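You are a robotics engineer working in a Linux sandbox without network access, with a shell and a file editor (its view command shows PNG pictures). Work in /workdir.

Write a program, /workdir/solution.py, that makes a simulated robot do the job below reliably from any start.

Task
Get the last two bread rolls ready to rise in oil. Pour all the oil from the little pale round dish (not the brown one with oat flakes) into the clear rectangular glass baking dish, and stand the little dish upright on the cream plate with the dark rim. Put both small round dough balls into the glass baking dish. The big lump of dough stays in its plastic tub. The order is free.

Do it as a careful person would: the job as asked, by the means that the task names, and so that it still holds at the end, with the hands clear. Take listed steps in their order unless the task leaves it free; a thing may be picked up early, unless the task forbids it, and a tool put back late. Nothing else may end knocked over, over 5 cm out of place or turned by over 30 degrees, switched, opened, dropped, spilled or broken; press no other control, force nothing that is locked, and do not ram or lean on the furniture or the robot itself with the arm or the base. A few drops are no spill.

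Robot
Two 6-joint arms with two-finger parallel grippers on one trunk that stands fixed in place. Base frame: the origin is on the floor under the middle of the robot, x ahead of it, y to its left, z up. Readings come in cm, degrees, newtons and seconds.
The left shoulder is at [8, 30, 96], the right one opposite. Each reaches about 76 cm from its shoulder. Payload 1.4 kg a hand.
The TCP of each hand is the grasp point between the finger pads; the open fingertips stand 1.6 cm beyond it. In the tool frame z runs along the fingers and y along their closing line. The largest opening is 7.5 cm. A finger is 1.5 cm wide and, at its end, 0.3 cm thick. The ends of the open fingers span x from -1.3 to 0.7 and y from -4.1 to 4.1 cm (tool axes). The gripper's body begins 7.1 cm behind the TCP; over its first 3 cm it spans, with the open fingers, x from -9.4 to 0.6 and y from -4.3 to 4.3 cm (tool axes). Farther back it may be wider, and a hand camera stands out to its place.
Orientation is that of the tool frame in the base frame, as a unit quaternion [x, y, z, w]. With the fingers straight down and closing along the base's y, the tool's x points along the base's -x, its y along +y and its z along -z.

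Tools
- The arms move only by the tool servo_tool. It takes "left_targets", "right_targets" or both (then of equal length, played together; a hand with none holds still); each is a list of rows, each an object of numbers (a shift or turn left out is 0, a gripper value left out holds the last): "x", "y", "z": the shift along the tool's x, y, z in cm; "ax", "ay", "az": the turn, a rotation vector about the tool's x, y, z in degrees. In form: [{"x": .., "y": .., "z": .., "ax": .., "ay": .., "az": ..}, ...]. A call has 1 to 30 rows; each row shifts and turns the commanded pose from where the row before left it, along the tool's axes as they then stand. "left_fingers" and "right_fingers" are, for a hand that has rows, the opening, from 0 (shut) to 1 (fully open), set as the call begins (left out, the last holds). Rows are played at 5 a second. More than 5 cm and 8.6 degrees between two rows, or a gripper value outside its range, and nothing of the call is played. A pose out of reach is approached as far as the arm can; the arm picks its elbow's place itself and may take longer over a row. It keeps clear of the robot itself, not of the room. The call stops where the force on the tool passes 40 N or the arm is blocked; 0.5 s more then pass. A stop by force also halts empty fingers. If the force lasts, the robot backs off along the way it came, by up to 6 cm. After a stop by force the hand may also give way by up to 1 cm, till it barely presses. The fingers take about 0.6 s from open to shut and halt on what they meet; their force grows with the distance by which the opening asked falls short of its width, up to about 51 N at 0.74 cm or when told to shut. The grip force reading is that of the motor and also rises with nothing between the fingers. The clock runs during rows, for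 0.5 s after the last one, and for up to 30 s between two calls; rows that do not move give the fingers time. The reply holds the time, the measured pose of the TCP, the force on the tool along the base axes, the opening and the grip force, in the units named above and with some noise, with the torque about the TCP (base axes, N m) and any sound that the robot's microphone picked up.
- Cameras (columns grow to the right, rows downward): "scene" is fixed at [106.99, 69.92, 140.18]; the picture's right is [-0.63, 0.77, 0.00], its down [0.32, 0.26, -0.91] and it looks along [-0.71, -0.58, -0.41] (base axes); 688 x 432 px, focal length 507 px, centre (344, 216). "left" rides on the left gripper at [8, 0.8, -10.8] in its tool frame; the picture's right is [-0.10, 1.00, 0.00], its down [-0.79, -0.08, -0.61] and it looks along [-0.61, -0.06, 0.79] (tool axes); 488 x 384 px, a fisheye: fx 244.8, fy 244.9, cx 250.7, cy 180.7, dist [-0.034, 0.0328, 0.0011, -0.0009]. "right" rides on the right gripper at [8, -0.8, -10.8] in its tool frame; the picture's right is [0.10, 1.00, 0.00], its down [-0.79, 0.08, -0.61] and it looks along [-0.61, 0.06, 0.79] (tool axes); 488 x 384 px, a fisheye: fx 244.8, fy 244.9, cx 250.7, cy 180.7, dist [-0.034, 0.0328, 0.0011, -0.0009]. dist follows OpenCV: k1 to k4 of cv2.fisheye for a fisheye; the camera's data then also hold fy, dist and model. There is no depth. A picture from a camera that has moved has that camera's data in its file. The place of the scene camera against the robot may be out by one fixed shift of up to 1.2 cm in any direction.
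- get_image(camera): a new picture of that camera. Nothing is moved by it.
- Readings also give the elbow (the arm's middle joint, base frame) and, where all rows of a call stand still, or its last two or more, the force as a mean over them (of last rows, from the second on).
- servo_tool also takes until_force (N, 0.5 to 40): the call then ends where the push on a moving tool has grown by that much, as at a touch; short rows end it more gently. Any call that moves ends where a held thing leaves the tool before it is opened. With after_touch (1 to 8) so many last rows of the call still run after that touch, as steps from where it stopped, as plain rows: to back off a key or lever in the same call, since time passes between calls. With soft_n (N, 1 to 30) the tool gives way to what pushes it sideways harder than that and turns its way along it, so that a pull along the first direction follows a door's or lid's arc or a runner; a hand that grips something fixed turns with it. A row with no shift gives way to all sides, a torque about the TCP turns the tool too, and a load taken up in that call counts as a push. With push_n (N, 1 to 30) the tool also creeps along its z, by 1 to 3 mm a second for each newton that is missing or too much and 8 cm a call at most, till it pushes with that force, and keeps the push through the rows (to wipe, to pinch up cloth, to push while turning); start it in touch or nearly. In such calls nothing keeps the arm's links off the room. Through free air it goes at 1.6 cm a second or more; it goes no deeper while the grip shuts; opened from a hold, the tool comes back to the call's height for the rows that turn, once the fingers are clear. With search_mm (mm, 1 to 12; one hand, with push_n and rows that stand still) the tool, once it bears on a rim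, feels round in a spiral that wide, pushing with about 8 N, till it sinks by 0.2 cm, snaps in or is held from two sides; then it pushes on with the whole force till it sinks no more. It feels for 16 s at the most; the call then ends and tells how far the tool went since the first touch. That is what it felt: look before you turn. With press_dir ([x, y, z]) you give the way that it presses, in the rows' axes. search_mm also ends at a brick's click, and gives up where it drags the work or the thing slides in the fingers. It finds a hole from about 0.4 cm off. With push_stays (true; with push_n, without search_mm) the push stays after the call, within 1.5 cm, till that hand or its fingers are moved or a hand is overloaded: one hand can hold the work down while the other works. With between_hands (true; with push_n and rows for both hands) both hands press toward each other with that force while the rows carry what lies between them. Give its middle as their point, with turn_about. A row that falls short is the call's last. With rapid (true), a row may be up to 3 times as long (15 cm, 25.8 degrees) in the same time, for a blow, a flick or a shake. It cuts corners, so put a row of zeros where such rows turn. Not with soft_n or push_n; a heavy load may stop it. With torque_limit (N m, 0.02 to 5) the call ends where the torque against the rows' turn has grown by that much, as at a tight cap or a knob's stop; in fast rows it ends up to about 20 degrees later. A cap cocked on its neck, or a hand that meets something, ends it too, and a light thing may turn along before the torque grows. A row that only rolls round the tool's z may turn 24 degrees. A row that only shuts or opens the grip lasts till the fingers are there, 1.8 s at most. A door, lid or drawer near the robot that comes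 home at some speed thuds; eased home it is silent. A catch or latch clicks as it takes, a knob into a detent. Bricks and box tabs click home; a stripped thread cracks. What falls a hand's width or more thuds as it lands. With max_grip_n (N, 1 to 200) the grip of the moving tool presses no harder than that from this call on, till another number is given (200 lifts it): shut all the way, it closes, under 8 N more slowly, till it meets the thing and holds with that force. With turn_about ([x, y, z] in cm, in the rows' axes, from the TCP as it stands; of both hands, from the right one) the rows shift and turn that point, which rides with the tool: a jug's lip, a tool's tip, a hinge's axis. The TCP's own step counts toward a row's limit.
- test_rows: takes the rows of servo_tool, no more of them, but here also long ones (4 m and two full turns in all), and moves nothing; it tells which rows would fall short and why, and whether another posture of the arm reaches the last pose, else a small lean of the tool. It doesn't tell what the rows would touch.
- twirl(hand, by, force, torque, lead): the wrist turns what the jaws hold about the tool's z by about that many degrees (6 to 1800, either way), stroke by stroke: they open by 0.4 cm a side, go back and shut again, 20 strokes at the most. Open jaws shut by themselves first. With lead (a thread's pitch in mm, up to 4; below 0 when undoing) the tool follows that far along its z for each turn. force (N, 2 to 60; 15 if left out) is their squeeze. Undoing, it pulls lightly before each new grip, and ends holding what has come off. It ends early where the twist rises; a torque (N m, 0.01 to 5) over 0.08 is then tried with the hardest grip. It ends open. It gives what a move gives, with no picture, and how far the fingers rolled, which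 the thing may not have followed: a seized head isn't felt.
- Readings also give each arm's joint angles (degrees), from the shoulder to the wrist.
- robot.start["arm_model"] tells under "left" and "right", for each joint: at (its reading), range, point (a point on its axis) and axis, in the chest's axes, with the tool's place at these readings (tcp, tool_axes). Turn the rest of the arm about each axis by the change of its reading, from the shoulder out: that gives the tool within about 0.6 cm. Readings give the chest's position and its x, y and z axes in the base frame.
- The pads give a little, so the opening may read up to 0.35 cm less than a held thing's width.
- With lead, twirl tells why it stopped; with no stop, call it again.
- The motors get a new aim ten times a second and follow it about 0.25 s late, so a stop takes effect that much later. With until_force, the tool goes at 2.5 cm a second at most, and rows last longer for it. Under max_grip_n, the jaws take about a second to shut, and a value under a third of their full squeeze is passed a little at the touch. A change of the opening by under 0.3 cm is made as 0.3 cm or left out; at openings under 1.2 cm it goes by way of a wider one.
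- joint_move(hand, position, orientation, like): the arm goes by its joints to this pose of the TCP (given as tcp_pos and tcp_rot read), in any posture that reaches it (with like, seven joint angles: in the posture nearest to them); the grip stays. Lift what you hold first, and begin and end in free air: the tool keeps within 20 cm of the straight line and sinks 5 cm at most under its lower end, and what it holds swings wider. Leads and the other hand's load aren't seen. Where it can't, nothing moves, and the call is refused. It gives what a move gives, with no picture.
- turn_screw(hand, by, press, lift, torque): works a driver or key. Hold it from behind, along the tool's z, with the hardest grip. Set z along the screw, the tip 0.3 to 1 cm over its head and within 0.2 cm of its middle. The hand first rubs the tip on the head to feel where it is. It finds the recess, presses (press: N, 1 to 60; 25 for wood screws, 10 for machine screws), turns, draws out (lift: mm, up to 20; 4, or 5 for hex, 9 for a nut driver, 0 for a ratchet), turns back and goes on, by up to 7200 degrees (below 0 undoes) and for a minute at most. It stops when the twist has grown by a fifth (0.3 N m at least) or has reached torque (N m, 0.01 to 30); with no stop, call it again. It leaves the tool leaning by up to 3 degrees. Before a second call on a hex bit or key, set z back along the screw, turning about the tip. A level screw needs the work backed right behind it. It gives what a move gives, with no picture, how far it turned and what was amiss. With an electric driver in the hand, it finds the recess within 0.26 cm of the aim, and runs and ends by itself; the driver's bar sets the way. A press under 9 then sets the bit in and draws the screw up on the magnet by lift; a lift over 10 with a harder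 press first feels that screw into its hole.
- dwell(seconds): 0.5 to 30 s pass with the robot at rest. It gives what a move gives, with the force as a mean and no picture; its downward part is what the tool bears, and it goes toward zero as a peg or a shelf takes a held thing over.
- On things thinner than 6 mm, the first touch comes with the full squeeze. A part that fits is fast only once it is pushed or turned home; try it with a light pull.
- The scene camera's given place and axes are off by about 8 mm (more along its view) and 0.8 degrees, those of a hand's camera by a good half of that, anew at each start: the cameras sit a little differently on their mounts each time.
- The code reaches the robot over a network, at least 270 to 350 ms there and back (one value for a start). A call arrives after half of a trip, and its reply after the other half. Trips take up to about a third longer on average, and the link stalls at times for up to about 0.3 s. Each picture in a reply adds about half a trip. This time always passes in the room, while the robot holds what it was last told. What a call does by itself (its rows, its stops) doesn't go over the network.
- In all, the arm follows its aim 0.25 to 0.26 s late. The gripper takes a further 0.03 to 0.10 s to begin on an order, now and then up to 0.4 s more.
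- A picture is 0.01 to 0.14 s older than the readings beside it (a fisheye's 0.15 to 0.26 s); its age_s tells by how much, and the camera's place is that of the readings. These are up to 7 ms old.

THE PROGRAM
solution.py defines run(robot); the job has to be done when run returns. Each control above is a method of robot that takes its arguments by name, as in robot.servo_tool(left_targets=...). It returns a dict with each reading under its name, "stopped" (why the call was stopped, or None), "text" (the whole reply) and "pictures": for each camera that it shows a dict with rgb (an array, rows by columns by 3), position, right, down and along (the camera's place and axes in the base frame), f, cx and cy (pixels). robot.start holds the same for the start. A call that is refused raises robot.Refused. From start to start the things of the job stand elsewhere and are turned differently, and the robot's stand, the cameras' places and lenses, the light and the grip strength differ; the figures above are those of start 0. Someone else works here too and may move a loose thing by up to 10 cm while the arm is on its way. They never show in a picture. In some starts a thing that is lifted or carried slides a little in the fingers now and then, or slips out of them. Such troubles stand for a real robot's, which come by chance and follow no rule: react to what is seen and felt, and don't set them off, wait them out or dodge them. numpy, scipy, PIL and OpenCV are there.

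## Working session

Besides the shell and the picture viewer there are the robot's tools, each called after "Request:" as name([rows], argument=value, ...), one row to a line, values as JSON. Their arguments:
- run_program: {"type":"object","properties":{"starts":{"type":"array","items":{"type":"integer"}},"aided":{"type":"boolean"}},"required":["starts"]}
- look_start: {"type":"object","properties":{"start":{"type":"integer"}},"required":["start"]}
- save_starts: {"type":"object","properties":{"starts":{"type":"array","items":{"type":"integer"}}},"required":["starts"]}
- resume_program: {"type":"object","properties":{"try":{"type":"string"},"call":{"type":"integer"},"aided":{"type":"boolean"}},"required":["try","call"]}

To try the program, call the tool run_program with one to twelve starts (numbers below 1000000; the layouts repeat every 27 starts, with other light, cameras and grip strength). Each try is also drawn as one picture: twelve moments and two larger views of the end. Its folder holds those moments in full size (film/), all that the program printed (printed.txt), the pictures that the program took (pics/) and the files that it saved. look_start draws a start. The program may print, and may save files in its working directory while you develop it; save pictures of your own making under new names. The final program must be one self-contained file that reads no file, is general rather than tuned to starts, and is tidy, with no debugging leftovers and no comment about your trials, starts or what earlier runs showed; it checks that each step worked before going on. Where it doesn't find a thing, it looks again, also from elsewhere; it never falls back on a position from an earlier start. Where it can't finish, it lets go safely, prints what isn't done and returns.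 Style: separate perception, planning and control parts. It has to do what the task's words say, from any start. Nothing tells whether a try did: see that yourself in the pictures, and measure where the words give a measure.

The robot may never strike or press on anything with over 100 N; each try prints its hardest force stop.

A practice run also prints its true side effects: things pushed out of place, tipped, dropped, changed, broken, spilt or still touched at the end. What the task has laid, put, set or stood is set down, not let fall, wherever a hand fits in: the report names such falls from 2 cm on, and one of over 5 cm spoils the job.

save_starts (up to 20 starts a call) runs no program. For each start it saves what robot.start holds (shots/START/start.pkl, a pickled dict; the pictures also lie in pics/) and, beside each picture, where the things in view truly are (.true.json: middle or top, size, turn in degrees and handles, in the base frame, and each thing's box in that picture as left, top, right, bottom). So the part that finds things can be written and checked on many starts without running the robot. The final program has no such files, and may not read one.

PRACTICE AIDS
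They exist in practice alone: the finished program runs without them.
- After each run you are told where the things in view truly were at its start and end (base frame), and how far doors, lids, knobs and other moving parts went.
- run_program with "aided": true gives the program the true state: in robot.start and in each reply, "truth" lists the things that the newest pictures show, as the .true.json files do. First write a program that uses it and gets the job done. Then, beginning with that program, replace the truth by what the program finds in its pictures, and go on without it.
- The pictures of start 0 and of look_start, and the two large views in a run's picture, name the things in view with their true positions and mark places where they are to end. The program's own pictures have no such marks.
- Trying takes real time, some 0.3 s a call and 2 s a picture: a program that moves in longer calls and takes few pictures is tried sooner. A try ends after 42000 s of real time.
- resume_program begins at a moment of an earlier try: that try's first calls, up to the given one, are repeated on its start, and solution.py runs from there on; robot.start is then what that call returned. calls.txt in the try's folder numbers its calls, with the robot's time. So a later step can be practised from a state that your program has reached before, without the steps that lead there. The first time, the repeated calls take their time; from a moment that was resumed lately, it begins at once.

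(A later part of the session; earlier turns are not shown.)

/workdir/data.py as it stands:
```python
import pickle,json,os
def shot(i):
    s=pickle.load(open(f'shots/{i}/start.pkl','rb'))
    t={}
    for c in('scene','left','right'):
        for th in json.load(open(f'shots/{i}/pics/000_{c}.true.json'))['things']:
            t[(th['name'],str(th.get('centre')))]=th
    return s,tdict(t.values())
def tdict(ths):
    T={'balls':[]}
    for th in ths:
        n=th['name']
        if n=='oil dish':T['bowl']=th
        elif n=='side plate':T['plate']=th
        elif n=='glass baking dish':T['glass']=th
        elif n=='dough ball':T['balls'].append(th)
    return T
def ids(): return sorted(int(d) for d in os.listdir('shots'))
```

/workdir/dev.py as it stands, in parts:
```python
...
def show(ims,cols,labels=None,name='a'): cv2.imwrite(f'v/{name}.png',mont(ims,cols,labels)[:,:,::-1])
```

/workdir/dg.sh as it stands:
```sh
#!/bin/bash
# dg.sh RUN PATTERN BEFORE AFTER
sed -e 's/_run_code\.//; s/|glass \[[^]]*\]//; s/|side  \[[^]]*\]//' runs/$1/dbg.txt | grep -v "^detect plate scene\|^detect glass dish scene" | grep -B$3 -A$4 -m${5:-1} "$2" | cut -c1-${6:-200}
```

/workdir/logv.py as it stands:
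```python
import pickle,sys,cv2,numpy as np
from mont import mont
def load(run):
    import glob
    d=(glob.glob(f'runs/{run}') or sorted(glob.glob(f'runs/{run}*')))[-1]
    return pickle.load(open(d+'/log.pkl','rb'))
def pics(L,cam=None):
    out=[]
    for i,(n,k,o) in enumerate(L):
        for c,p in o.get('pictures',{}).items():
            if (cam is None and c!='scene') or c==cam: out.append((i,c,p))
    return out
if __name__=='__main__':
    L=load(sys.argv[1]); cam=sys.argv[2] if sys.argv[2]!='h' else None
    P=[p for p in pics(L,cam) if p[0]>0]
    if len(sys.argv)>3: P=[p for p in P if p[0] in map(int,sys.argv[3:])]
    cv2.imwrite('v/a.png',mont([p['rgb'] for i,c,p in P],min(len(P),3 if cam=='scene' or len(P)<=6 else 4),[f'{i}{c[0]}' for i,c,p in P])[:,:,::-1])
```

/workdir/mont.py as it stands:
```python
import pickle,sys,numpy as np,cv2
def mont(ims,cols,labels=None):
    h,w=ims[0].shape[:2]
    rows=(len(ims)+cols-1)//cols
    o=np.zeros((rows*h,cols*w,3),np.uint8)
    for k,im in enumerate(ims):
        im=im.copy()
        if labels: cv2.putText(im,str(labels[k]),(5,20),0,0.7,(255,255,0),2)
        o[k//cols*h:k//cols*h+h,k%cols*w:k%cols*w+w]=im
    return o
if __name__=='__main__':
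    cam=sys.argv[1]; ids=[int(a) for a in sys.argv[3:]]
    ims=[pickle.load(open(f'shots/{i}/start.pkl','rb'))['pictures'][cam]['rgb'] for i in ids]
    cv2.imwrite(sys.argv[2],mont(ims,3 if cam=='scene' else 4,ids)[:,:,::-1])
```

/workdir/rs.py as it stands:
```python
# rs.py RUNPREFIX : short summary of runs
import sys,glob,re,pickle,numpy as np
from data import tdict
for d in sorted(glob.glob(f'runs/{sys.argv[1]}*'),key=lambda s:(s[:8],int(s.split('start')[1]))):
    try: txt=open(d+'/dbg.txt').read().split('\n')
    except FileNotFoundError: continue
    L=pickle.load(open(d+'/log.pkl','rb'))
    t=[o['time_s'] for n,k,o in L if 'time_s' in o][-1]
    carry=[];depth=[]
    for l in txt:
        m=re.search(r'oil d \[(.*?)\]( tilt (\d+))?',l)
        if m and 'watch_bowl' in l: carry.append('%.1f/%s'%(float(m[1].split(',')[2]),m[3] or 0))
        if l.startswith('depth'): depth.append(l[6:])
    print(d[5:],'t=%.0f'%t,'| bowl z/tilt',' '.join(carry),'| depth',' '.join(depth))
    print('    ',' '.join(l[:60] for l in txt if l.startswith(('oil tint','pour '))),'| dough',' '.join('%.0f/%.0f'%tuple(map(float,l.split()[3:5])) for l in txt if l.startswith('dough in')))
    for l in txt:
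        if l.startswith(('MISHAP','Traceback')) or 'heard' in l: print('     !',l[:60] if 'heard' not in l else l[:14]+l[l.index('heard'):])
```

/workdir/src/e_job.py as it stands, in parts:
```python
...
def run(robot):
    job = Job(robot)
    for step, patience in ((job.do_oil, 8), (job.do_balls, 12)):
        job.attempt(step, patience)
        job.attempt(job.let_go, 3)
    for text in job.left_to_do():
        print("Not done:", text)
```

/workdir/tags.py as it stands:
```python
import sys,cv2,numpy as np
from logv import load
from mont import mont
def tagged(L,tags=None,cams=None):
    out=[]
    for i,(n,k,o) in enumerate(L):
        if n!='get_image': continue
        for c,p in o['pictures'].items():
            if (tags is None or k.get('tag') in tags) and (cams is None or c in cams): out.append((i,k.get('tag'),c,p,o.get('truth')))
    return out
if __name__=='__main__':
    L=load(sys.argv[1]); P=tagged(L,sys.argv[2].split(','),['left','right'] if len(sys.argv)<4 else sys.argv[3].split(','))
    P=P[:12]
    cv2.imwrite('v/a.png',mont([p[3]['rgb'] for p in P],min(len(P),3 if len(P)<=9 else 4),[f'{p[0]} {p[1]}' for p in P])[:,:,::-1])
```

```bash
cd /workdir; python rs.py 018 | cut -c1-230; for s in 61 63 77; do echo == $s; ./dg.sh 018_start$s "left the tool" 16 6 1 190 | grep -v "^detect\|PIC.*scene" | sed 's/dough \[[^]]*\]|//g'; done
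```

```text
018_start54 t=237 | bowl z/tilt 91.6/2 93.3/2 99.6/2 99.4/3 101.4/112 99.2/4 | depth 1.76 1.86 1.83 1.88 1.76 1.78 1.78
     pour [ 52.51  31.    11.24 -28.76 -65.  ] 9.161487861152136 oil tint 0.73261654 | dough 24/78 24/80 23/80 20/77 25/80 23/79
018_start55 t=264 | bowl z/tilt 91.6/2 91.8/5 100.3/1 99.2/2 103.8/113 98.8/3 | depth 1.95 1.85 1.79 1.94 1.96 1.94 1.94
     pour [ 61.14  24.53  34.37  -5.63 -95.  ] 9.037019854686646 oil tint 0.14316809 | dough 23/77 22/77 22/77 24/77 24/78 22/76
018_start56 t=234 | bowl z/tilt 91.5/1 92.7/2 99.7/2 99.2/1 103.0/112 99.1/2 | depth 1.66 1.63 1.57 1.66 1.59 1.63 1.64
     pour [ 49.4   29.42   9.23 -30.77 -65.  ] 9.305336053682998 oil tint 0.74443436 | dough 18/75 24/77 23/76 24/73 29/76 27/76
018_start60 t=241 | bowl z/tilt 91.5/1 92.2/4 98.9/3 99.3/1 103.1/111 99.0/0 | depth 1.69 1.59 1.71 1.80 1.73 1.70 1.76
     pour [ 57.26  19.8   28.75 -11.25 -95.  ] 9.030147640996814 oil tint 2.1825557 | dough 22/74 22/76 23/75 26/76 26/78 24/76
018_start61 t=280 | bowl z/tilt 91.6/3 93.8/5 100.1/4 91.5/0 91.6/3 93.0/1 99.5/1 99.4/1 104.3/109 97.0/6 | depth 1.14 1.31 1.37 -0.11 1.38 1.40 1.34 1.42 1.42 0.77 0.75
     pour [ 49.6   15.02  15.94  45.94 110.  ] 9.175276457447401 pour [ 47.71  14.93  17.14  47.14 110.  ] 9.20184568466058 oil tint 0.5925888 | dough 22/77 18/75 17/74 25/78 25/79 21/75
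     ! MISHAP stopped in row 11 (right hand): the held thing left t
     ! MISHAP the oil dish is not in the fingers
018_start63 t=302 | bowl z/tilt 91.5/1 91.9/11 91.5/0 91.6/3 92.4/3 98.9/1 99.3/2 101.4/109 99.0/2 | depth 1.75 0.35 1.52 1.77 1.67 1.03 1.06 0.99 1.07 1.05
     pour [ 53.05  23.65   2.3  -37.7  -65.  ] 8.971534905011998 oil tint 0.39345688 | dough 25/77 26/80 24/78 25/78 22/78 22/78
     ! MISHAP stopped in row 12 (left hand): the held thing left th
     ! MISHAP the oil dish is not in the fingers
018_start66 t=224 | bowl z/tilt 91.6/2 92.7/10 99.8/1 98.6/1 105.5/112 97.8/2 | depth 2.06 2.06 2.08 2.08 2.04 2.07 2.02
     pour [ 50.83  12.31  -1.64  43.36 125.  ] 7.949700354928786 oil tint 0.670382 | dough 23/77 21/75 19/74 24/78 21/77 18/74
018_start68 t=223 | bowl z/tilt 91.5/1 93.1/1 100.0/1 99.1/2 102.3/111 99.0/2 | depth 1.69 1.72 1.71 1.75 1.66 1.73 1.71
     pour [ 51.34  30.63  10.78 -29.22 -65.  ] 9.216761699217377 oil tint -0.056036115 | dough 26/74 24/75 24/75 25/74 26/77 27/76
018_start70 t=246 | bowl z/tilt 91.5/0 92.8/0 99.9/2 98.9/1 102.1/107 98.7/4 | depth 1.73 1.60 1.58 1.61 1.40 1.42 1.40
     pour [ 53.99  29.94   9.93 -30.07 -65.  ] 9.16267278851661 oil tint 0.64515066 | dough 15/75 23/79 23/79 22/75 27/79 26/78
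018_start73 t=222 | bowl z/tilt 91.6/2 92.9/5 99.4/2 98.9/3 99.1/1 102.9/111 99.3/2 | depth 1.75 1.71 1.91 1.71 1.71 1.76 1.81 1.77
     pour [ 54.85   2.65  18.75  18.75 110.  ] 9.282353881168174 pour [ 56.85   2.6   17.66  17.66 110.  ] 9.25208772358399 oil tint 0.9835638 | dough 24/80 18/77 19/78 24/80 19/77 18/76
018_start74 t=261 | bowl z/tilt 91.6/1 92.7/0 99.8/1 99.3/9 99.0/2 102.6/110 99.0/2 | depth 2.15 2.20 2.18 2.17 2.17 2.17 2.19 2.12
     pour [ 57.73  21.73   0.91 -39.09 -65.  ] 8.86400643110342 pour [ 57.68  21.77  30.95  -9.05 -95.  ] 8.861668612429476 oil tint 0.53965193 | dough 20/80 23/81 23/81 21/76 24/82 23/80
018_start77 t=313 | bowl z/tilt 91.5/1 92.5/3 99.7/3 91.5/0 91.6/2 93.1/4 100.0/1 98.7/5 99.2/1 103.2/111 99.1/2 | depth 1.70 1.67 1.71 1.28 2.11 2.06 2.08 2.04 2.09 2.04 2.01 2.11
     pour [ 59.89  25.3   35.03  -4.97 -95.  ] 8.962694601753215 pour [ 50.07  24.44 -17.17  22.83  65.  ] 9.457943411490236 pour [ 50.07  24.51 -47.09  -7.09  95.  ] 9.450555835570519 oil tint 0.692782 | dough 23/76 24/79 24/78 2
     ! MISHAP stopped in row 14 (left hand): the held thing left th
     ! MISHAP the oil dish is not in the fingers
== 61
bowl in hand 0.62 [ 0.03 -0.03  0.05 -0.56  1.93]
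  right t=39.6 aim [ 40.71 -14.77  92.36] lag [ 0.13 -0.06  0.39] [ 0.2 -0.7  0.2] open 0.65 F [-0.5, -0.2, 1.6] 
PIC #22 right do_oil.pick_bowl.watch_bowl oil d [40.4, -10.7, 91.6] tilt 3
bowl in hand 0.49 [-0.05  0.13  0.75  0.24  4.23]
depth 1.14
  right t=42.2 aim [ 40.13 -15.14  94.76] lag [-0.22 -0.05 -0.73] [-0.7  1.4  0.2] open 0.65 F [3.4, 1.6, -1.6] 
  right t=43.7 aim [ 40.49 -15.14  95.88] lag [-0.5  -0.18 -0.96] [-1.   2.1  0.3] open 0.65 F [4.6, 2.0, -0.5] 
PIC #25 right do_oil.pick_bowl.watch_bowl oil d [39.5, -11.1, 93.8] tilt 5
bowl in hand 0.68 [-0.01 -0.14 -0.34 -0.05 -3.76]
depth 1.31
  right t=47.6 aim [ 41.03 -14.76 102.28] lag [-0.49 -0.15 -1.  ] [-0.7  1.2 -0.2] open 0.65 F [-2.5, -0.9, -3.9] 
PIC #27 right do_oil.pick_bowl.watch_bowl oil d [40.0, -10.8, 100.1] tilt 4
bowl in hand 0.69 [ 0.19  0.   -0.54  2.57 -1.47]
depth 1.37
pour [ 49.6   15.02  15.94  45.94 110.  ] 9.175276457447401
  right t=52.9 aim [ 52.86   7.68 101.29] lag [ -6.05 -11.52   0.62] [ 2.3 -1.6 -0.7] open 0.00 F [0.7, -0.4, 0.1] stopped in row 11 (right hand): the held thing left the tool; the commanded
MISHAP stopped in row 11 (right hand): the held thing left the tool; the commanded pose is now the measured one
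  wait open 0.00
PIC #31 right recover.watch_bowl oil d [46.5, -6.3, 91.5]
bowl in hand 0.32 [ 0.35 -0.13  1.07  6.9  -5.53]
depth -0.11
MISHAP the oil dish is not in the fingers
== 63
  left t=40.3 aim [42.28 -0.92 95.57] lag [0.05 0.12 0.63] [-0.4 -0.4 -0.4] open 2.65 F [0.6, 0.4, 2.7] 
PIC #19 left do_oil.pick_bowl oil d [41.2, -5.2, 91.5]
bowl in hand 0.81 [ 0.06 -0.03 -0.05 -0.32  0.26]
  left t=43.0 aim [41.97 -1.51 92.56] lag [-0.02 -0.    0.43] [-0.3 -0.4 -0.8] open 2.65 F [1.0, 0.1, 2.8] 
PIC #21 left do_oil.pick_bowl oil d [41.2, -5.2, 91.5]
bowl in hand 0.58 [ 0.04 -0.08  0.09 -1.1  -1.25]
  left t=45.6 aim [41.97 -1.51 92.56] lag [-0.02 -0.05  0.41] [-0.2 -0.5 -0.6] open 0.91 F [-0.6, 0.7, 1.6] 
PIC #23 left do_oil.pick_bowl.watch_bowl oil d [41.2, -5.1, 91.5] tilt 1
bowl in hand 0.56 [ 0.    0.11 -0.17 -0.24  0.04]
depth 1.75
  left t=48.2 aim [41.97 -1.46 94.58] lag [-0.39  0.32 -1.33] [ 1.5  1.3 -0.4] open 0.91 F [0.2, 0.9, -3.2] 
  left t=49.9 aim [42.34 -1.83 96.32] lag [-0.47  0.46 -1.42] [ 1.9  1.6 -0. ] open 0.21 F [-0.2, -0.1, -2.2] 
PIC #26 left do_oil.pick_bowl.watch_bowl oil d [40.6, -5.1, 91.9] tilt 11
bowl in hand 0.55 [ 1.17  0.14  0.76  1.01 11.7 ]
depth 0.35
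  left t=54.0 aim [ 42.38  -1.78 103.88] lag [-0.02  0.21 -1.2 ] [ 1.3  1.9 -0.4] open 0.00 F [0.5, -0.4, 1.3] stopped in row 12 (left hand): the held thing left the tool; the commanded pose
MISHAP stopped in row 12 (left hand): the held thing left the tool; the commanded pose is now the measured one
  wait open 0.00
PIC #29 left recover.watch_bowl oil d [43.9, 0.8, 91.5]
bowl in hand 0.26 [-1.15  0.04 -0.11  3.8  -3.57]
depth 1.52
MISHAP the oil dish is not in the fingers
== 77
bowl in hand 0.61 [ 0.02 -0.1  -0.03  0.32 -0.49]
  left t=55.5 aim [45.91  1.45 92.08] lag [ 0.18 -0.19  0.62] [-0.5 -0.7 -0.2] open 0.86 F [0.6, 0.1, 2.0] 
PIC #24 left do_oil.pick_bowl.watch_bowl oil d [45.3, -2.5, 91.5] tilt 1
bowl in hand 0.58 [ 0.07  0.16 -0.03  1.02  0.08]
depth 1.70
  left t=58.0 aim [45.82  1.62 94.01] lag [-0.09  0.03 -1.07] [0.4 0.8 0.1] open 0.86 F [0.2, -0.2, -2.7] 
  left t=59.7 aim [46.09  1.4  95.7 ] lag [-0.56  0.25 -1.74] [1.5 2.2 0.3] open 0.86 F [-0.9, 1.5, -5.5] 
PIC #27 left do_oil.pick_bowl.watch_bowl oil d [44.6, -2.1, 92.5] tilt 3
bowl in hand 0.65 [ 0.2   0.15 -0.01  2.21 -0.31]
depth 1.67
  left t=63.6 aim [ 46.56   1.18 102.67] lag [-0.32  0.1  -1.57] [1.6 1.8 0.2] open 0.82 F [-0.1, 1.1, -3.1] 
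PIC #29 left do_oil.pick_bowl.watch_bowl oil d [45.2, -2.5, 99.7] tilt 3
bowl in hand 0.71 [ 0.25  0.16 -0.03  3.12  0.66]
depth 1.71
pour [ 59.89  25.3   35.03  -4.97 -95.  ] 8.962694601753215
  left t=68.8 aim [ 55.26  31.99 100.9 ] lag [ -4.27 -15.7    0.67] [  1.6  -0.5 -27. ] open 0.00 F [-0.2, -1.0, -0.3] stopped in row 14 (left hand): the held thing left the tool; the comman
MISHAP stopped in row 14 (left hand): the held thing left the tool; the commanded pose is now the measured one
  wait open 0.00
PIC #33 left recover.watch_bowl oil d [50.1, 6.4, 91.5]
bowl in hand 0.23 [ 0.19 -0.21  0.36 -1.73 -4.07]
depth 1.28
MISHAP the oil dish is not in the fingers
```

```bash
cd /workdir && cat > op2.py <<'E'
import sys,glob,pickle,numpy as np
for d in sorted(glob.glob(f'runs/{sys.argv[1]}*')):
    try: L=pickle.load(open(d+'/log.pkl','rb'))
    except FileNotFoundError: continue
    on=None; s=''; last=None
    for i,(n,k,o) in enumerate(L):
        if n=='servo_tool':
            for h in('left','right'):
                if k.get(h+'_fingers')==0: on=h; last=None; s+=' | %s F%.0f'%(h[0],o[h+'_grasp_force']); t0=o['time_s']
                elif k.get(h+'_fingers') is not None and on==h: on=None
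        if on and n in('servo_tool','dwell'):
            w=o[on+'_gripper_width']
            if last is None or abs(w-last)>0.025: s+=' %s@%d+%.0fs:%.2f'%(k['tag'].split('.')[-2 if k['tag'].endswith(('travel','settle')) else -1][:5] if last is not None else '',i,o['time_s']-t0,w); last=w
    print(d[5:],s)
E
python op2.py 01[2-8]; python - <<'E'
import pickle
L=pickle.load(open('/workdir/runs/018_start61/log.pkl','rb'))
print(L[29][2]['text'][-400:]); print(L[30][2]['text'][-200:])
E
```

```text
012_start0  | l F51 @20+0s:0.86 pour@31+23s:0.82
012_start22  | l F58 @21+0s:0.35 pour@34+33s:0.32 wait@35+37s:0.35 stand@40+48s:0.32
013_start0  | l F51 @20+0s:0.74 pour@31+28s:0.70
013_start17  | r F60 @22+0s:0.77 pour@36+28s:0.74
013_start22  | l F58 @23+0s:0.77 pour@39+41s:0.24
013_start3 
014_start11  | l F55 @22+0s:0.34 | l F55 @62+0s:0.66 stand@88+56s:0.63 touch@97+69s:0.40
014_start17  | r F60 @23+0s:0.84
014_start22  | l F58 @24+0s:0.88 pour@33+18s:0.84
014_start3  | l F58 @27+0s:0.34
014_start5  | l F57 @23+0s:0.65 pour@34+25s:0.62 pour@38+41s:0.25
014_start8  | l F54 @22+0s:0.70 touch@34+20s:0.67 | l F54 @61+0s:0.42
015_start25  | l F55 @23+0s:0.88 stand@41+43s:0.66 touch@53+59s:0.63 touch@57+65s:0.42
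015_start31  | r F57 @24+0s:0.84 pick_@29+8s:0.78 pour@41+30s:0.75 pour@45+45s:0.60
015_start37  | r F51 @23+0s:0.88
015_start44  | r F61 @24+0s:0.91 pick_@29+8s:0.88
015_start45  | r F60 @24+0s:0.92 pour@32+14s:0.89
015_start5  | l F57 @24+0s:0.90
018_start54  | l F51 @25+0s:0.90 pour@36+23s:0.86
018_start55  | l F53 @26+0s:0.91 pick_@28+2s:0.88
018_start56  | l F57 @22+0s:0.83
018_start60  | l F59 @25+0s:0.87 pick_@27+2s:0.84
018_start61  | r F55 @21+0s:0.65 pour@29+13s:0.00 | r F55 @52+0s:0.65 pour@60+14s:0.61 pour@67+39s:0.17
018_start63  | l F52 @22+0s:0.91 pick_@25+4s:0.21 pick_@27+8s:0.00 | l F52 @51+0s:0.91 pick_@56+8s:0.39
018_start66  | r F58 @24+0s:1.05 pick_@27+4s:1.00 pour@36+24s:0.97
018_start68  | l F57 @23+0s:0.87
018_start70  | l F51 @26+0s:0.90 pick_@28+3s:0.83 pour@37+26s:0.80 pour@38+32s:0.67 touch@51+58s:0.64
018_start73  | r F55 @23+0s:0.87 pour@37+26s:0.84
018_start74  | l F58 @27+0s:1.05 pour@35+17s:1.02 pour@36+19s:0.99
018_start77  | l F52 @23+0s:0.86 pick_@28+8s:0.82 pour@31+13s:0.00 | l F52 @58+0s:0.97 pick_@64+9s:0.94
width: 0.0
right_grasp_force: 37.6
right_joint angles: [30.8, 12.3, 0.0, 94.2, 23.9, 90.2, 21.8]
right_elbow: [12.5, -26.09, 121.8]
right joints allow a turn about the tool's z of: [90.0, -140.0]
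chest position: [0.01, -0.02, 96.0]
chest axes: [[1.0, 0.0, 0.0], [0.0, 1.0, 0.0], [0.0, 0.0, 1.0]]
stopped in row 11 (right hand): the held thing left the tool; the commanded pose is now the measured one
8.1
right_joint angles: [30.8, 12.3, 0.0, 94.2, 23.9, 90.2, 21.8]
right_elbow: [12.5, -26.09, 121.8]
chest position: [0.01, -0.02, 96.0]
chest axes: [[1.0, 0.0, 0.0], [0.0, 1.0, 0.0], [0.0, 0.0, 1.0]]
```

```bash
cd /workdir && python - <<'E'
from dev import *
ims=[];lab=[]
for run,idx in(('018_start61',(20,22,25,27,31)),('018_start63',(19,21,23,26,29)),('018_start77',(22,24,27,29,33))):
    L=pickle.load(open(f'runs/{run}/log.pkl','rb'))
    for i in idx:
        p=list(L[i][2].get('pictures',{}).values())
        if p: ims.append(cv2.resize(p[0]['rgb'][40:260,110:400],None,fx=1.3,fy=1.3,interpolation=cv2.INTER_CUBIC)); lab.append(run[9:]+' #%d'%i)
show(ims,5,lab)
E
```

```text
(no output)
```

View /workdir/v/a.png

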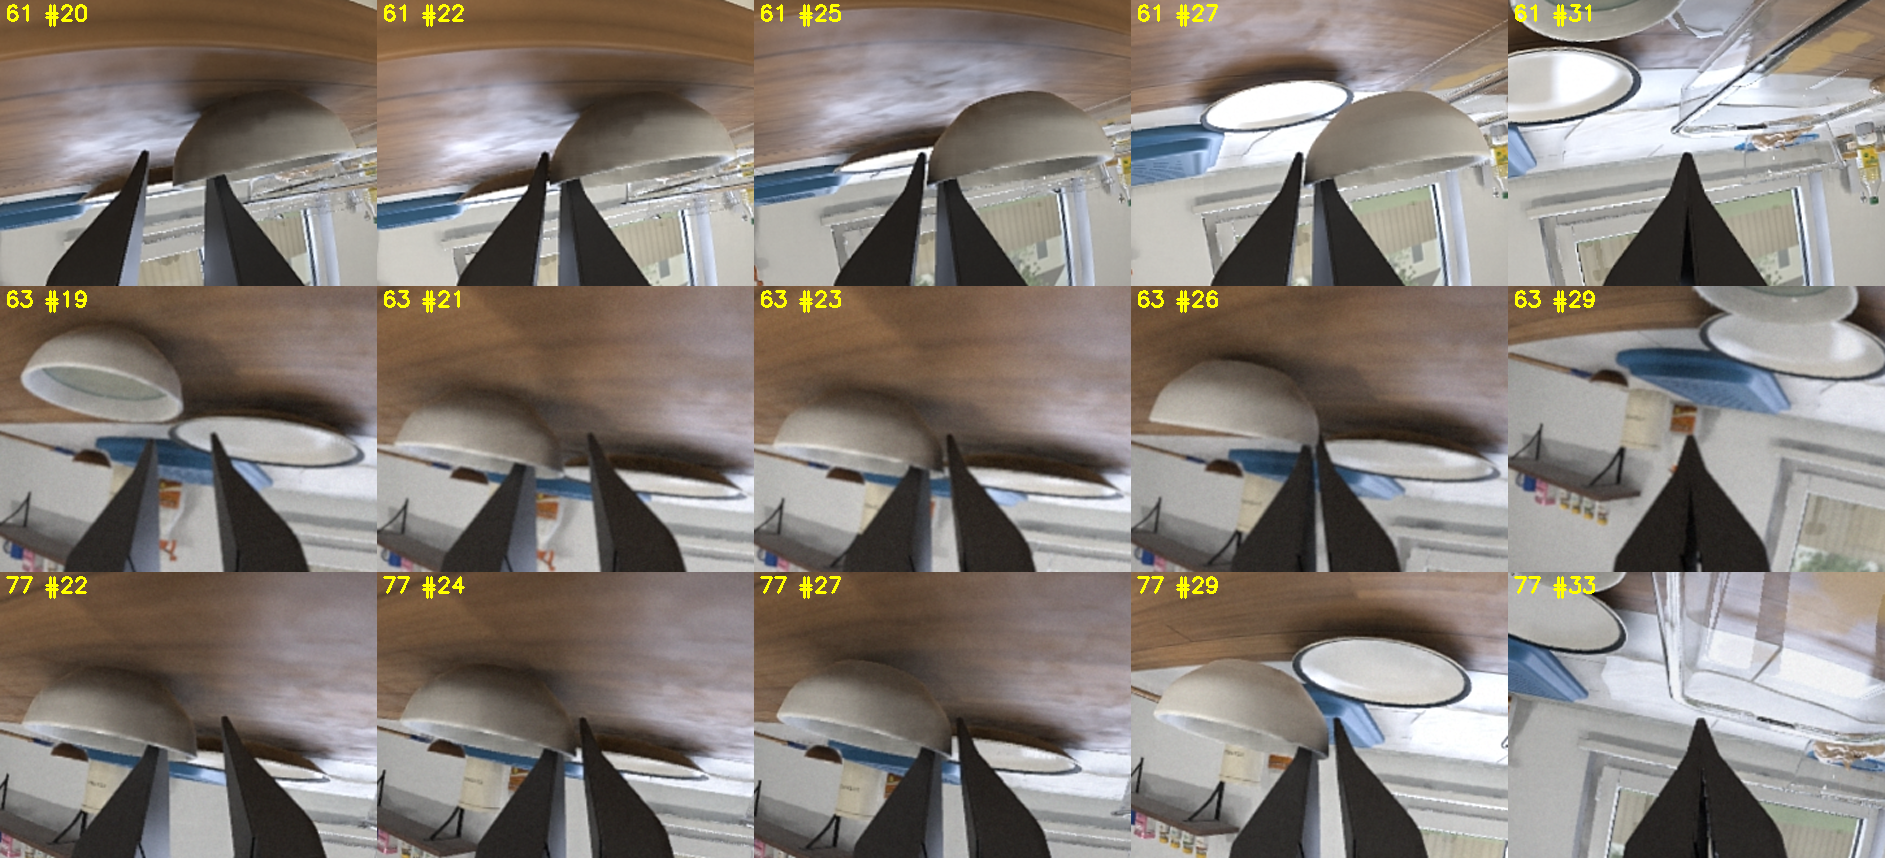

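```bash
cd /workdir && ls && wc -l src/*.py && cat src/e_job.py
```

```text
cam.py
data.py
dev.py
dg.sh
ed.py
ev_anchor.py
ev_ballheld.py
ev_close.py
ev_feat.py
ev_feat2.py
ev_find.py
ev_hand.py
ev_held.py
ev_mount2.py
ev_plan.py
ev_pour.py
ev_scene.py
exp3.py
exp_grip.py
exp_grip2.py
fit_bowl.py
fit_finger.py
fit_glass.py
kin.py
logv.py
mk.sh
mkexp.sh
mont.py
multi.py
old
op.py
op2.py
pics
pv.py
rec.py
rs.py
runs
shots
solution.py
src
start0
t1.py
t10.py
t11.py
t12.py
t13.py
t2.py
t3.py
t4.py
t5.py
t6.py
t7.py
t8.py
t9.py
tab.py
tags.py
v
  117 src/a_geom.py
  131 src/b0_view.py
  255 src/b1_find.py
  294 src/c_plan.py
   99 src/d_ctrl.py
  144 src/e_aided.py
  399 src/e_job.py
   30 src/z_dev.py
 1469 total


LOOKOUTS = [(42, -10), (46, 42), (48, 16), (64, -12), (64, 42), (66, 14), (46, -30), (52, 56)]
DOUGH_FORCE, DOUGH_NARROWEST = 1.0, 3.0


@dataclass
class Hold:
    """A thing in the fingers: who holds it, how, and where it stood, in that arm's readings."""
    arm: Arm
    shape: Shape
    origin: np.ndarray
    in_tool: np.ndarray
    tilt_error: np.ndarray = field(default_factory=pose)

    @property
    def height_error(self):
        return self.origin[2, 3] - WORKTOP - self.shape.height

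    @property
    def in_bowl(self):
        """The tool's read pose in the frame of the bowl, when that is truly level."""
        return inverse(self.in_tool @ self.tilt_error)


class Job:
    """The steps of the job, each of which checks its own result."""

    def __init__(self, robot):
        self.arms = [Arm(robot, hand) for hand in HANDS]
        self.eyes, self.world, self.hold = Eyes(robot), World(), None
        self.poured, self.bowl_on_plate, self.regrips = False, False, 0
        self.balls_in_glass, self.ball_astray = 0, False

    # Finding things

    def use(self, arm):
        for other in self.arms:
            if other is not arm:
                other.park()
        return arm

    def look_down_on(self, target, **stand_off):
        arm = self.use(min(self.arms, key=lambda arm: distance(arm.kinematics.base, target)))
        arm.travel(viewpoint(arm.kinematics, target, **stand_off), opening=FULL_OPENING, max_grip_n=200.0)
        return self.eyes.look(arm.hand)

    def search(self, shape):
        """Looks closely wherever the scene camera suspects the thing, then all over the worktop."""
        def wanted(seen):
            return in_work_area(seen.place) and not (shape is BALL and self.world.in_glass(seen.place))

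        hints = [seen.place for seen in detect(self.eyes.look("scene"), shape, WORK_AREA, 8) if wanted(seen)]
        for target in sorted(hints[:2], key=lambda place: place[0] * (shape is BALL)) + LOOKOUTS:
            view = self.look_down_on(target)
            found = list(filter(wanted, detect(view, shape, around(target, 16), 5)))
            if found:
                seen = min(found, key=lambda seen: 0.02 * distance(seen.place, target) - seen.match)
                if shape is not BALL:
                    self.eyes.anchor(shape, seen, view)
                return seen.place
        raise NotFound(f"no {shape.name} was found")

    def spot(self, view, shape, place):
        """Finds the thing again from close by, where it was or up to a hand's length from there."""
        found = (detect(view, shape, around(place, 4), 3) or detect(view, shape, around(place, 13), 5)
                 or detect(view, shape, around(place, 2), 2, FAINT_MATCH))
        return min(found, key=lambda seen: 0.05 * distance(seen.place, place) - seen.match, default=None)

    def glance(self):
        """Follows the glass dish and the plate with the scene camera; tells whether either has moved."""
        view, world, moved = self.eyes.look("scene"), self.world, False
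        for name, shape, least_shift in (("glass", GLASS, 1.5), ("plate", PLATE, 3.0)):
            old = getattr(world, name)
            for seen in detect(view, shape, WORK_AREA if old is None else around(old, 14), 3)[:1]:
                changed = old is None or distance(old, seen.place) > least_shift or abs(old[2] - seen.place[2]) > 6
                moved |= changed
                if changed or shape is GLASS:
                    setattr(world, name, seen.place)
        return moved

    def take_stock(self):
        """Brings the places of the glass dish, the plate and the loose balls up to date."""
        world = self.world
        self.glance()
        for target in ((54, 20), (54, 6), (54, 34), (64, 20), (44, 20)):
            if world.glass is None:
                found = detect(self.look_down_on(target, back=20.0, height=27.0), GLASS, around(target, 16))
                world.glass = found[0].place if found else None
        if world.glass is None:
            raise NotFound("no glass dish was found")
        balls = detect(self.eyes.look("scene"), BALL, WORK_AREA, 8, 0.55)
        world.loose_balls = [seen.place for seen in balls if not world.in_glass(seen.place)]

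    # The oil

    def do_oil(self):
        world = self.world
        if self.hold is None:
            world.plate = self.search(PLATE)
            world.bowl = self.search(BOWL)
            self.take_stock()
            if self.poured and distance(world.bowl, world.plate) < PLATE_RADIUS and self.check_bowl():
                return
            self.pick_bowl()
        if not self.poured:
            self.pour()
        self.stand_bowl_on_plate()
        if not self.check_bowl():
            raise Mishap("the oil dish is not seen standing empty on the plate")

    def choose_pinch(self):
        options = list(itertools.product(self.arms, (-1, 1), PINCH_LEANS))
        ratings = [rate_oil_job(arm.kinematics, self.world, bowl_pinch(side, lean), not self.poured)
                   + 0.1 * (side == arm.side) - 0.25 * lean for arm, side, lean in options]
        note('ratings', {'%s%+d/%d' % (arm.hand[0], side, lean): round(float(value) + 11.25, 1) for (arm, side, lean), value in zip(options, ratings)})  # DEBUG
        if max(ratings) == -np.inf:
            raise Mishap("no hand can get at the oil dish")
        arm, side, lean = options[np.argmax(ratings)]
        return arm, bowl_pinch(side, lean)

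    def hover_over_bowl(self):
        """Brings a hand over the bowl's wall; gives the arm, its pinch, the bowl's axes, and its pose as read."""
        world = self.world
        for _ in range(4):
            (arm, pinch), planned = self.choose_pinch(), world.bowl
            level = spin(plan_bowl_pick(arm.kinematics, world, pinch)[0])
            hover = pose([*planned[:2], WORKTOP + BOWL_HEIGHT], level) @ shifted(pinch, 6.0 * up_the_wall(side_of(pinch)))
            self.use(arm).travel(hover, opening=PINCH_OPENING, max_grip_n=200.0)
            view = self.eyes.look(arm.hand)
            seen = self.spot(view, BOWL, planned)
            if seen is None:
                break
            world.bowl = seen.place
            self.eyes.anchor(BOWL, seen, view)
            if not self.glance() and distance(planned, world.bowl) < 2.5:
                return arm, pinch, level, seen.to_readings @ pose([*world.bowl[:2], WORKTOP + BOWL_HEIGHT], level)
        raise Mishap("the oil dish is not where it was")

    def pick_bowl(self):
        arm, pinch, level, bowl = self.hover_over_bowl()
        for height in (3.0, 0.0):
            arm.settle(bowl @ shifted(pinch, height * up_the_wall(side_of(pinch))))
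            view = self.eyes.look(arm.hand)
            in_tool, match = fit_bowl_in_hand(view, inverse(view.tool) @ bowl, False)
            standing = view.tool @ in_tool
            if match < 0.4 or gap(bowl, standing)[0] > 1.6:
                raise Mishap("the oil dish has moved")
            bowl[:3, 3] = standing[:3, 3]
        arm.settle(bowl @ pinch, tries=2)
        self.bowl_on_plate = False
        self.hold = Hold(arm, BOWL, standing, inverse(arm.pose) @ standing, pose(axes=standing[:3, :3].T @ level))
        arm.grip(0.0, rows=4)
        for lift in (2.0, CARRY_LIFT):
            self.watch_bowl()
            arm.settle(pose(bowl[:3, 3] + lift * UP, level) @ self.hold.in_bowl, 0.8, 2)
        self.watch_bowl()

    def watch_bowl(self, view=None):
        """Measures how the bowl now sits in the fingers; tells whether it has slid."""
        hold = self.hold
        in_tool, match = fit_bowl_in_hand(view or self.eyes.look(hold.arm.hand), hold.in_tool, True)
        note('depth %.2f' % pinch_depth(in_tool))  # DEBUG
        if hold.arm.opening < 0.12 and (match < 0.5 or pinch_depth(in_tool) < 0):
            self.hold = None
            raise Mishap("the oil dish is not in the fingers")
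        slid = match > 0.4 and any(gap(in_tool, hold.in_tool) > (0.5, 3.0))
        if slid:
            hold.in_tool = in_tool
        return slid

    def pour(self):
        hold, arm = self.hold, self.hold.arm
        self.glance()
        for _ in range(5):
            option, room = plan_pour(arm.kinematics, self.world.glass, hold.in_bowl)
            note('pour', option, room)  # DEBUG
            if room < 3:
                self.give_up_hold(f"the {arm.hand} hand cannot reach the glass dish")
            if arm.opening < 0.4 and pinch_depth(hold.in_tool) < 0.6 and self.regrips < 2:
                self.regrips += 1
                self.give_up_hold("the oil dish hangs by its very rim")
            path = shifted(pour_poses(option, np.linspace(0, POUR_TILT, 57), hold.in_bowl), hold.height_error * UP)
            arm.travel(path[0], path[0][2, 3], speed=10.0, turn_speed=25.0)
            if not self.watch_bowl() | self.glance():
                break
        else:
            raise Mishap("the oil dish or the glass dish keeps shifting")
        arm.play(list(path[1:]))
        arm.wait(3.0)
        self.watch_bowl()
        self.poured = (arm.pose @ hold.in_tool)[2, 2] < np.cos(np.radians(POUR_TILT - 17))
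        arm.play([*path[-3::-3], path[0]])
        if not self.poured:
            raise Mishap("the oil dish was not tipped far enough")

    def stand_bowl_on_plate(self):
        hold, arm, world = self.hold, self.hold.arm, self.world
        self.watch_bowl()
        self.glance()
        for _ in range(5):
            planned = world.plate
            bowl, room = plan_bowl_place(arm.kinematics, world, hold.in_bowl)
            if room < LEAST_ROOM:
                self.give_up_hold(f"the {arm.hand} hand cannot reach the plate")
            goal = shifted(bowl @ hold.in_bowl, hold.height_error * UP)
            arm.travel(shifted(goal, CARRY_LIFT * UP), goal[2, 3] + CARRY_LIFT)
            if self.glance():
                continue
            arm.move(shifted(goal, 4.0 * UP), speed=8.0)
            view = self.eyes.look(arm.hand)
            seen = self.spot(view, PLATE, planned)
            if seen is not None:
                world.plate = seen.place
            if not self.watch_bowl(view) | self.glance() and distance(planned, world.plate) < 2.5:
                break
        else:
            raise Mishap("the plate does not stay where it is")
        if seen is not None:
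            goal = seen.to_readings @ shifted(bowl, [*(world.plate - planned)[:2], 0]) @ inverse(hold.in_tool)
        self.set_down(goal)
        world.bowl = world.plate

    def check_bowl(self):
        """Whether the bowl is seen to stand upright and empty on the floor of the plate."""
        world = self.world
        for back in (11.0, 4.0):
            view = self.look_down_on(world.plate, back=back)
            plates, bowls = (detect(view, shape, around(world.plate, 13), 4) for shape in (PLATE, BOWL))
            if plates and bowls and bowls[0].match > 0.55:
                world.plate, world.bowl = plates[0].place, bowls[0].place
                self.bowl_on_plate = distance(plates[0].frame[:, 3], bowls[0].frame[:, 3]) < 4.0
                self.poured = not has_oil(view, bowls[0].frame)
                break
        return self.poured and self.bowl_on_plate

    # The dough

    def do_balls(self):
        while True:
            if self.hold is None:
                if self.ball_astray:
                    self.count_balls()
                if self.balls_in_glass >= 2:
                    return
                self.take_stock()
                self.pick_ball(self.search(BALL))
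            self.lay_ball_in_glass()

    def count_balls(self):
        """Looks into the glass dish for a ball that was lost from sight."""
        world = self.world
        self.take_stock()
        for back in (9.0, 2.0):
            view = self.look_down_on(world.glass, back=back, height=22.0)
            places = [seen.place for seen in detect(view, BALL, around(world.glass, 17), 8) if world.in_glass(seen.place)]
            for place in places[:2]:
                world.add_laid_ball(place)
            self.balls_in_glass = max(self.balls_in_glass, len(places))
            if self.balls_in_glass >= len(world.laid_balls):
                break
        self.ball_astray = False

    def choose_ball_grip(self, ball):
        """The arm, its pose and its offset from the ball, judged from one picture of ball and dishes."""
        world = self.world
        found = detect(self.eyes.look("scene"), BALL, around(ball, 4), 2)
        place = found[0].place if found and distance(found[0].place, ball) < 4 else ball
        world.loose_balls = [other for other in world.loose_balls if distance(other, place) > 4]
        for arm in sorted(self.arms, key=lambda arm: distance(arm.kinematics.base, ball)):
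            goal, room = plan_ball_pick(arm.kinematics, world, place)
            if room > -0.5:
                offset = goal[:3, 3] - [*place[:2], WORKTOP + BALL_MIDDLE]
                return arm, shifted(goal, [*(ball - place)[:2], 0]), offset
        raise Mishap("no hand can get at the dough ball")

    def hover_over_ball(self, ball):
        """Brings an open hand over the ball; gives the arm, its pose in the ball's frame, and the sighting."""
        for _ in range(4):
            arm, goal, offset = self.choose_ball_grip(ball)
            self.use(arm).travel(shifted(goal, 8.5 * UP), opening=BALL_OPENING, max_grip_n=200.0)
            seen = self.spot(self.eyes.look(arm.hand), BALL, ball)
            if seen is None or self.world.in_glass(seen.place):
                break
            planned, ball = ball, seen.place
            if not self.glance() and distance(planned, ball) < 3:
                return arm, pose(offset, goal[:3, :3]), seen
        raise Mishap("the dough ball is not where it was")

    def pick_ball(self, ball):
        arm, grip, seen = self.hover_over_ball(ball)
        arm.settle(shifted(grip, seen.frame[:3, 3] + 4.5 * UP), 0.5, 2, 10.0)
        near = self.spot(self.eyes.look(arm.hand), BALL, seen.place)
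        if near is None or distance(near.place, seen.place) > 2.5:
            raise Mishap("the dough ball has moved")
        goal = shifted(grip, near.frame[:3, 3])
        arm.touch_down(goal)
        self.eyes.look(arm.hand)  # DEBUG
        if arm.pose[2, 3] > goal[2, 3] + 1.6:
            raise Mishap("the fingers did not get down round the dough ball")
        self.hold = Hold(arm, BALL, arm.pose @ inverse(grip), inverse(grip))
        arm.grip(DOUGH_NARROWEST, DOUGH_FORCE)
        arm.let_grip_settle()
        self.eyes.look(arm.hand)  # DEBUG
        arm.move(shifted(arm.aim, 2.0 * UP), speed=3.0)
        arm.let_grip_settle()

    def lay_ball_in_glass(self):
        hold, arm, world = self.hold, self.hold.arm, self.world
        for _ in range(4):
            self.watch_ball()
            goal, room = plan_ball_place(arm.kinematics, world, hold.in_tool)
            if room < LEAST_ROOM:
                self.give_up_hold(f"the {arm.hand} hand finds no room in the glass dish")
            goal = shifted(goal, hold.height_error * UP)
            arm.travel(shifted(goal, 8.0 * UP), goal[2, 3] + 8.0, speed=12.0)
            if not self.glance():
                break
        else:
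            raise Mishap("the glass dish does not stay where it is")
        self.watch_ball()
        arm.settle(shifted(goal, 0.3 * UP), 0.5, 2, 7.0)
        self.watch_ball()
        place = (goal @ hold.in_tool)[:3, 3]
        world.add_laid_ball(place)
        self.ball_astray = True
        self.release()
        seen = self.spot(self.eyes.look(arm.hand), BALL, place)
        if seen is not None and distance(seen.place, place) < 4:
            self.balls_in_glass, self.ball_astray = self.balls_in_glass + 1, False

    def watch_ball(self):
        if not dough_in_fingers(self.eyes.look(self.hold.arm.hand)) and self.hold.arm.opening < DOUGH_NARROWEST + 0.2:
            self.hold, self.ball_astray = None, True
            raise Mishap("the dough ball has slipped out")

    # Letting go and starting afresh

    def release(self):
        hold, arm = self.hold, self.hold.arm
        arm.grip(PINCH_OPENING if hold.shape is BOWL else RELEASE_OPENING, rows=2)
        self.hold, away = None, UP
        if hold.shape is BOWL:
            away = (arm.pose @ hold.in_tool)[:3, :3] @ up_the_wall(side_of(hold.in_bowl))
        arm.move(shifted(arm.aim, 4.0 * away), shifted(arm.aim, 4.0 * away + 3.0 * UP), speed=8.0)

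    def set_down(self, goal):
        self.hold.arm.touch_down(goal)
        self.release()

    def put_back(self):
        arm, goal = self.hold.arm, self.hold.origin @ inverse(self.hold.in_tool)
        if distance(arm.pose[:, 3], goal[:, 3]) > 2.5:
            arm.travel(shifted(goal, 3.0 * UP), goal[2, 3] + CARRY_LIFT, speed=10.0, turn_speed=25.0)
        self.set_down(goal)

    def give_up_hold(self, reason):
        self.put_back()
        raise Mishap(reason)

    def recover(self):
        """Checks that a held thing is still there, or takes the empty hands out of the way."""
        if self.hold is None:
            for arm in self.arms:
                arm.park()
        else:
            self.hold.arm.wait(0.5)
            self.watch_bowl() if self.hold.shape is BOWL else self.watch_ball()

    def attempt(self, step, patience):
        """Repeats the step till it works or the patience is used up; a fruitless search costs more of it."""
        while patience > 0:
            try:
                self.recover()
                return step()
            except (Mishap, self.eyes.robot.Refused) as trouble:
                print(f"{trouble}; looking again")
                note('MISHAP', trouble)  # DEBUG
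                patience -= 4 if isinstance(trouble, NotFound) else 1

    def let_go(self):
        if self.hold is not None:
            self.put_back()
        self.recover()

    def left_to_do(self):
        states = {"the oil is not poured into the glass dish": self.poured,
                  "the oil dish does not stand on the plate": self.bowl_on_plate,
                  f"only {self.balls_in_glass} of the 2 dough balls are seen in the glass dish": self.balls_in_glass >= 2}
        return [text for text, done in states.items() if not done]


def run(robot):
    job = Job(robot)
    for step, patience in ((job.do_oil, 8), (job.do_balls, 12)):
        job.attempt(step, patience)
        job.attempt(job.let_go, 3)
    for text in job.left_to_do():
        print("Not done:", text)
```

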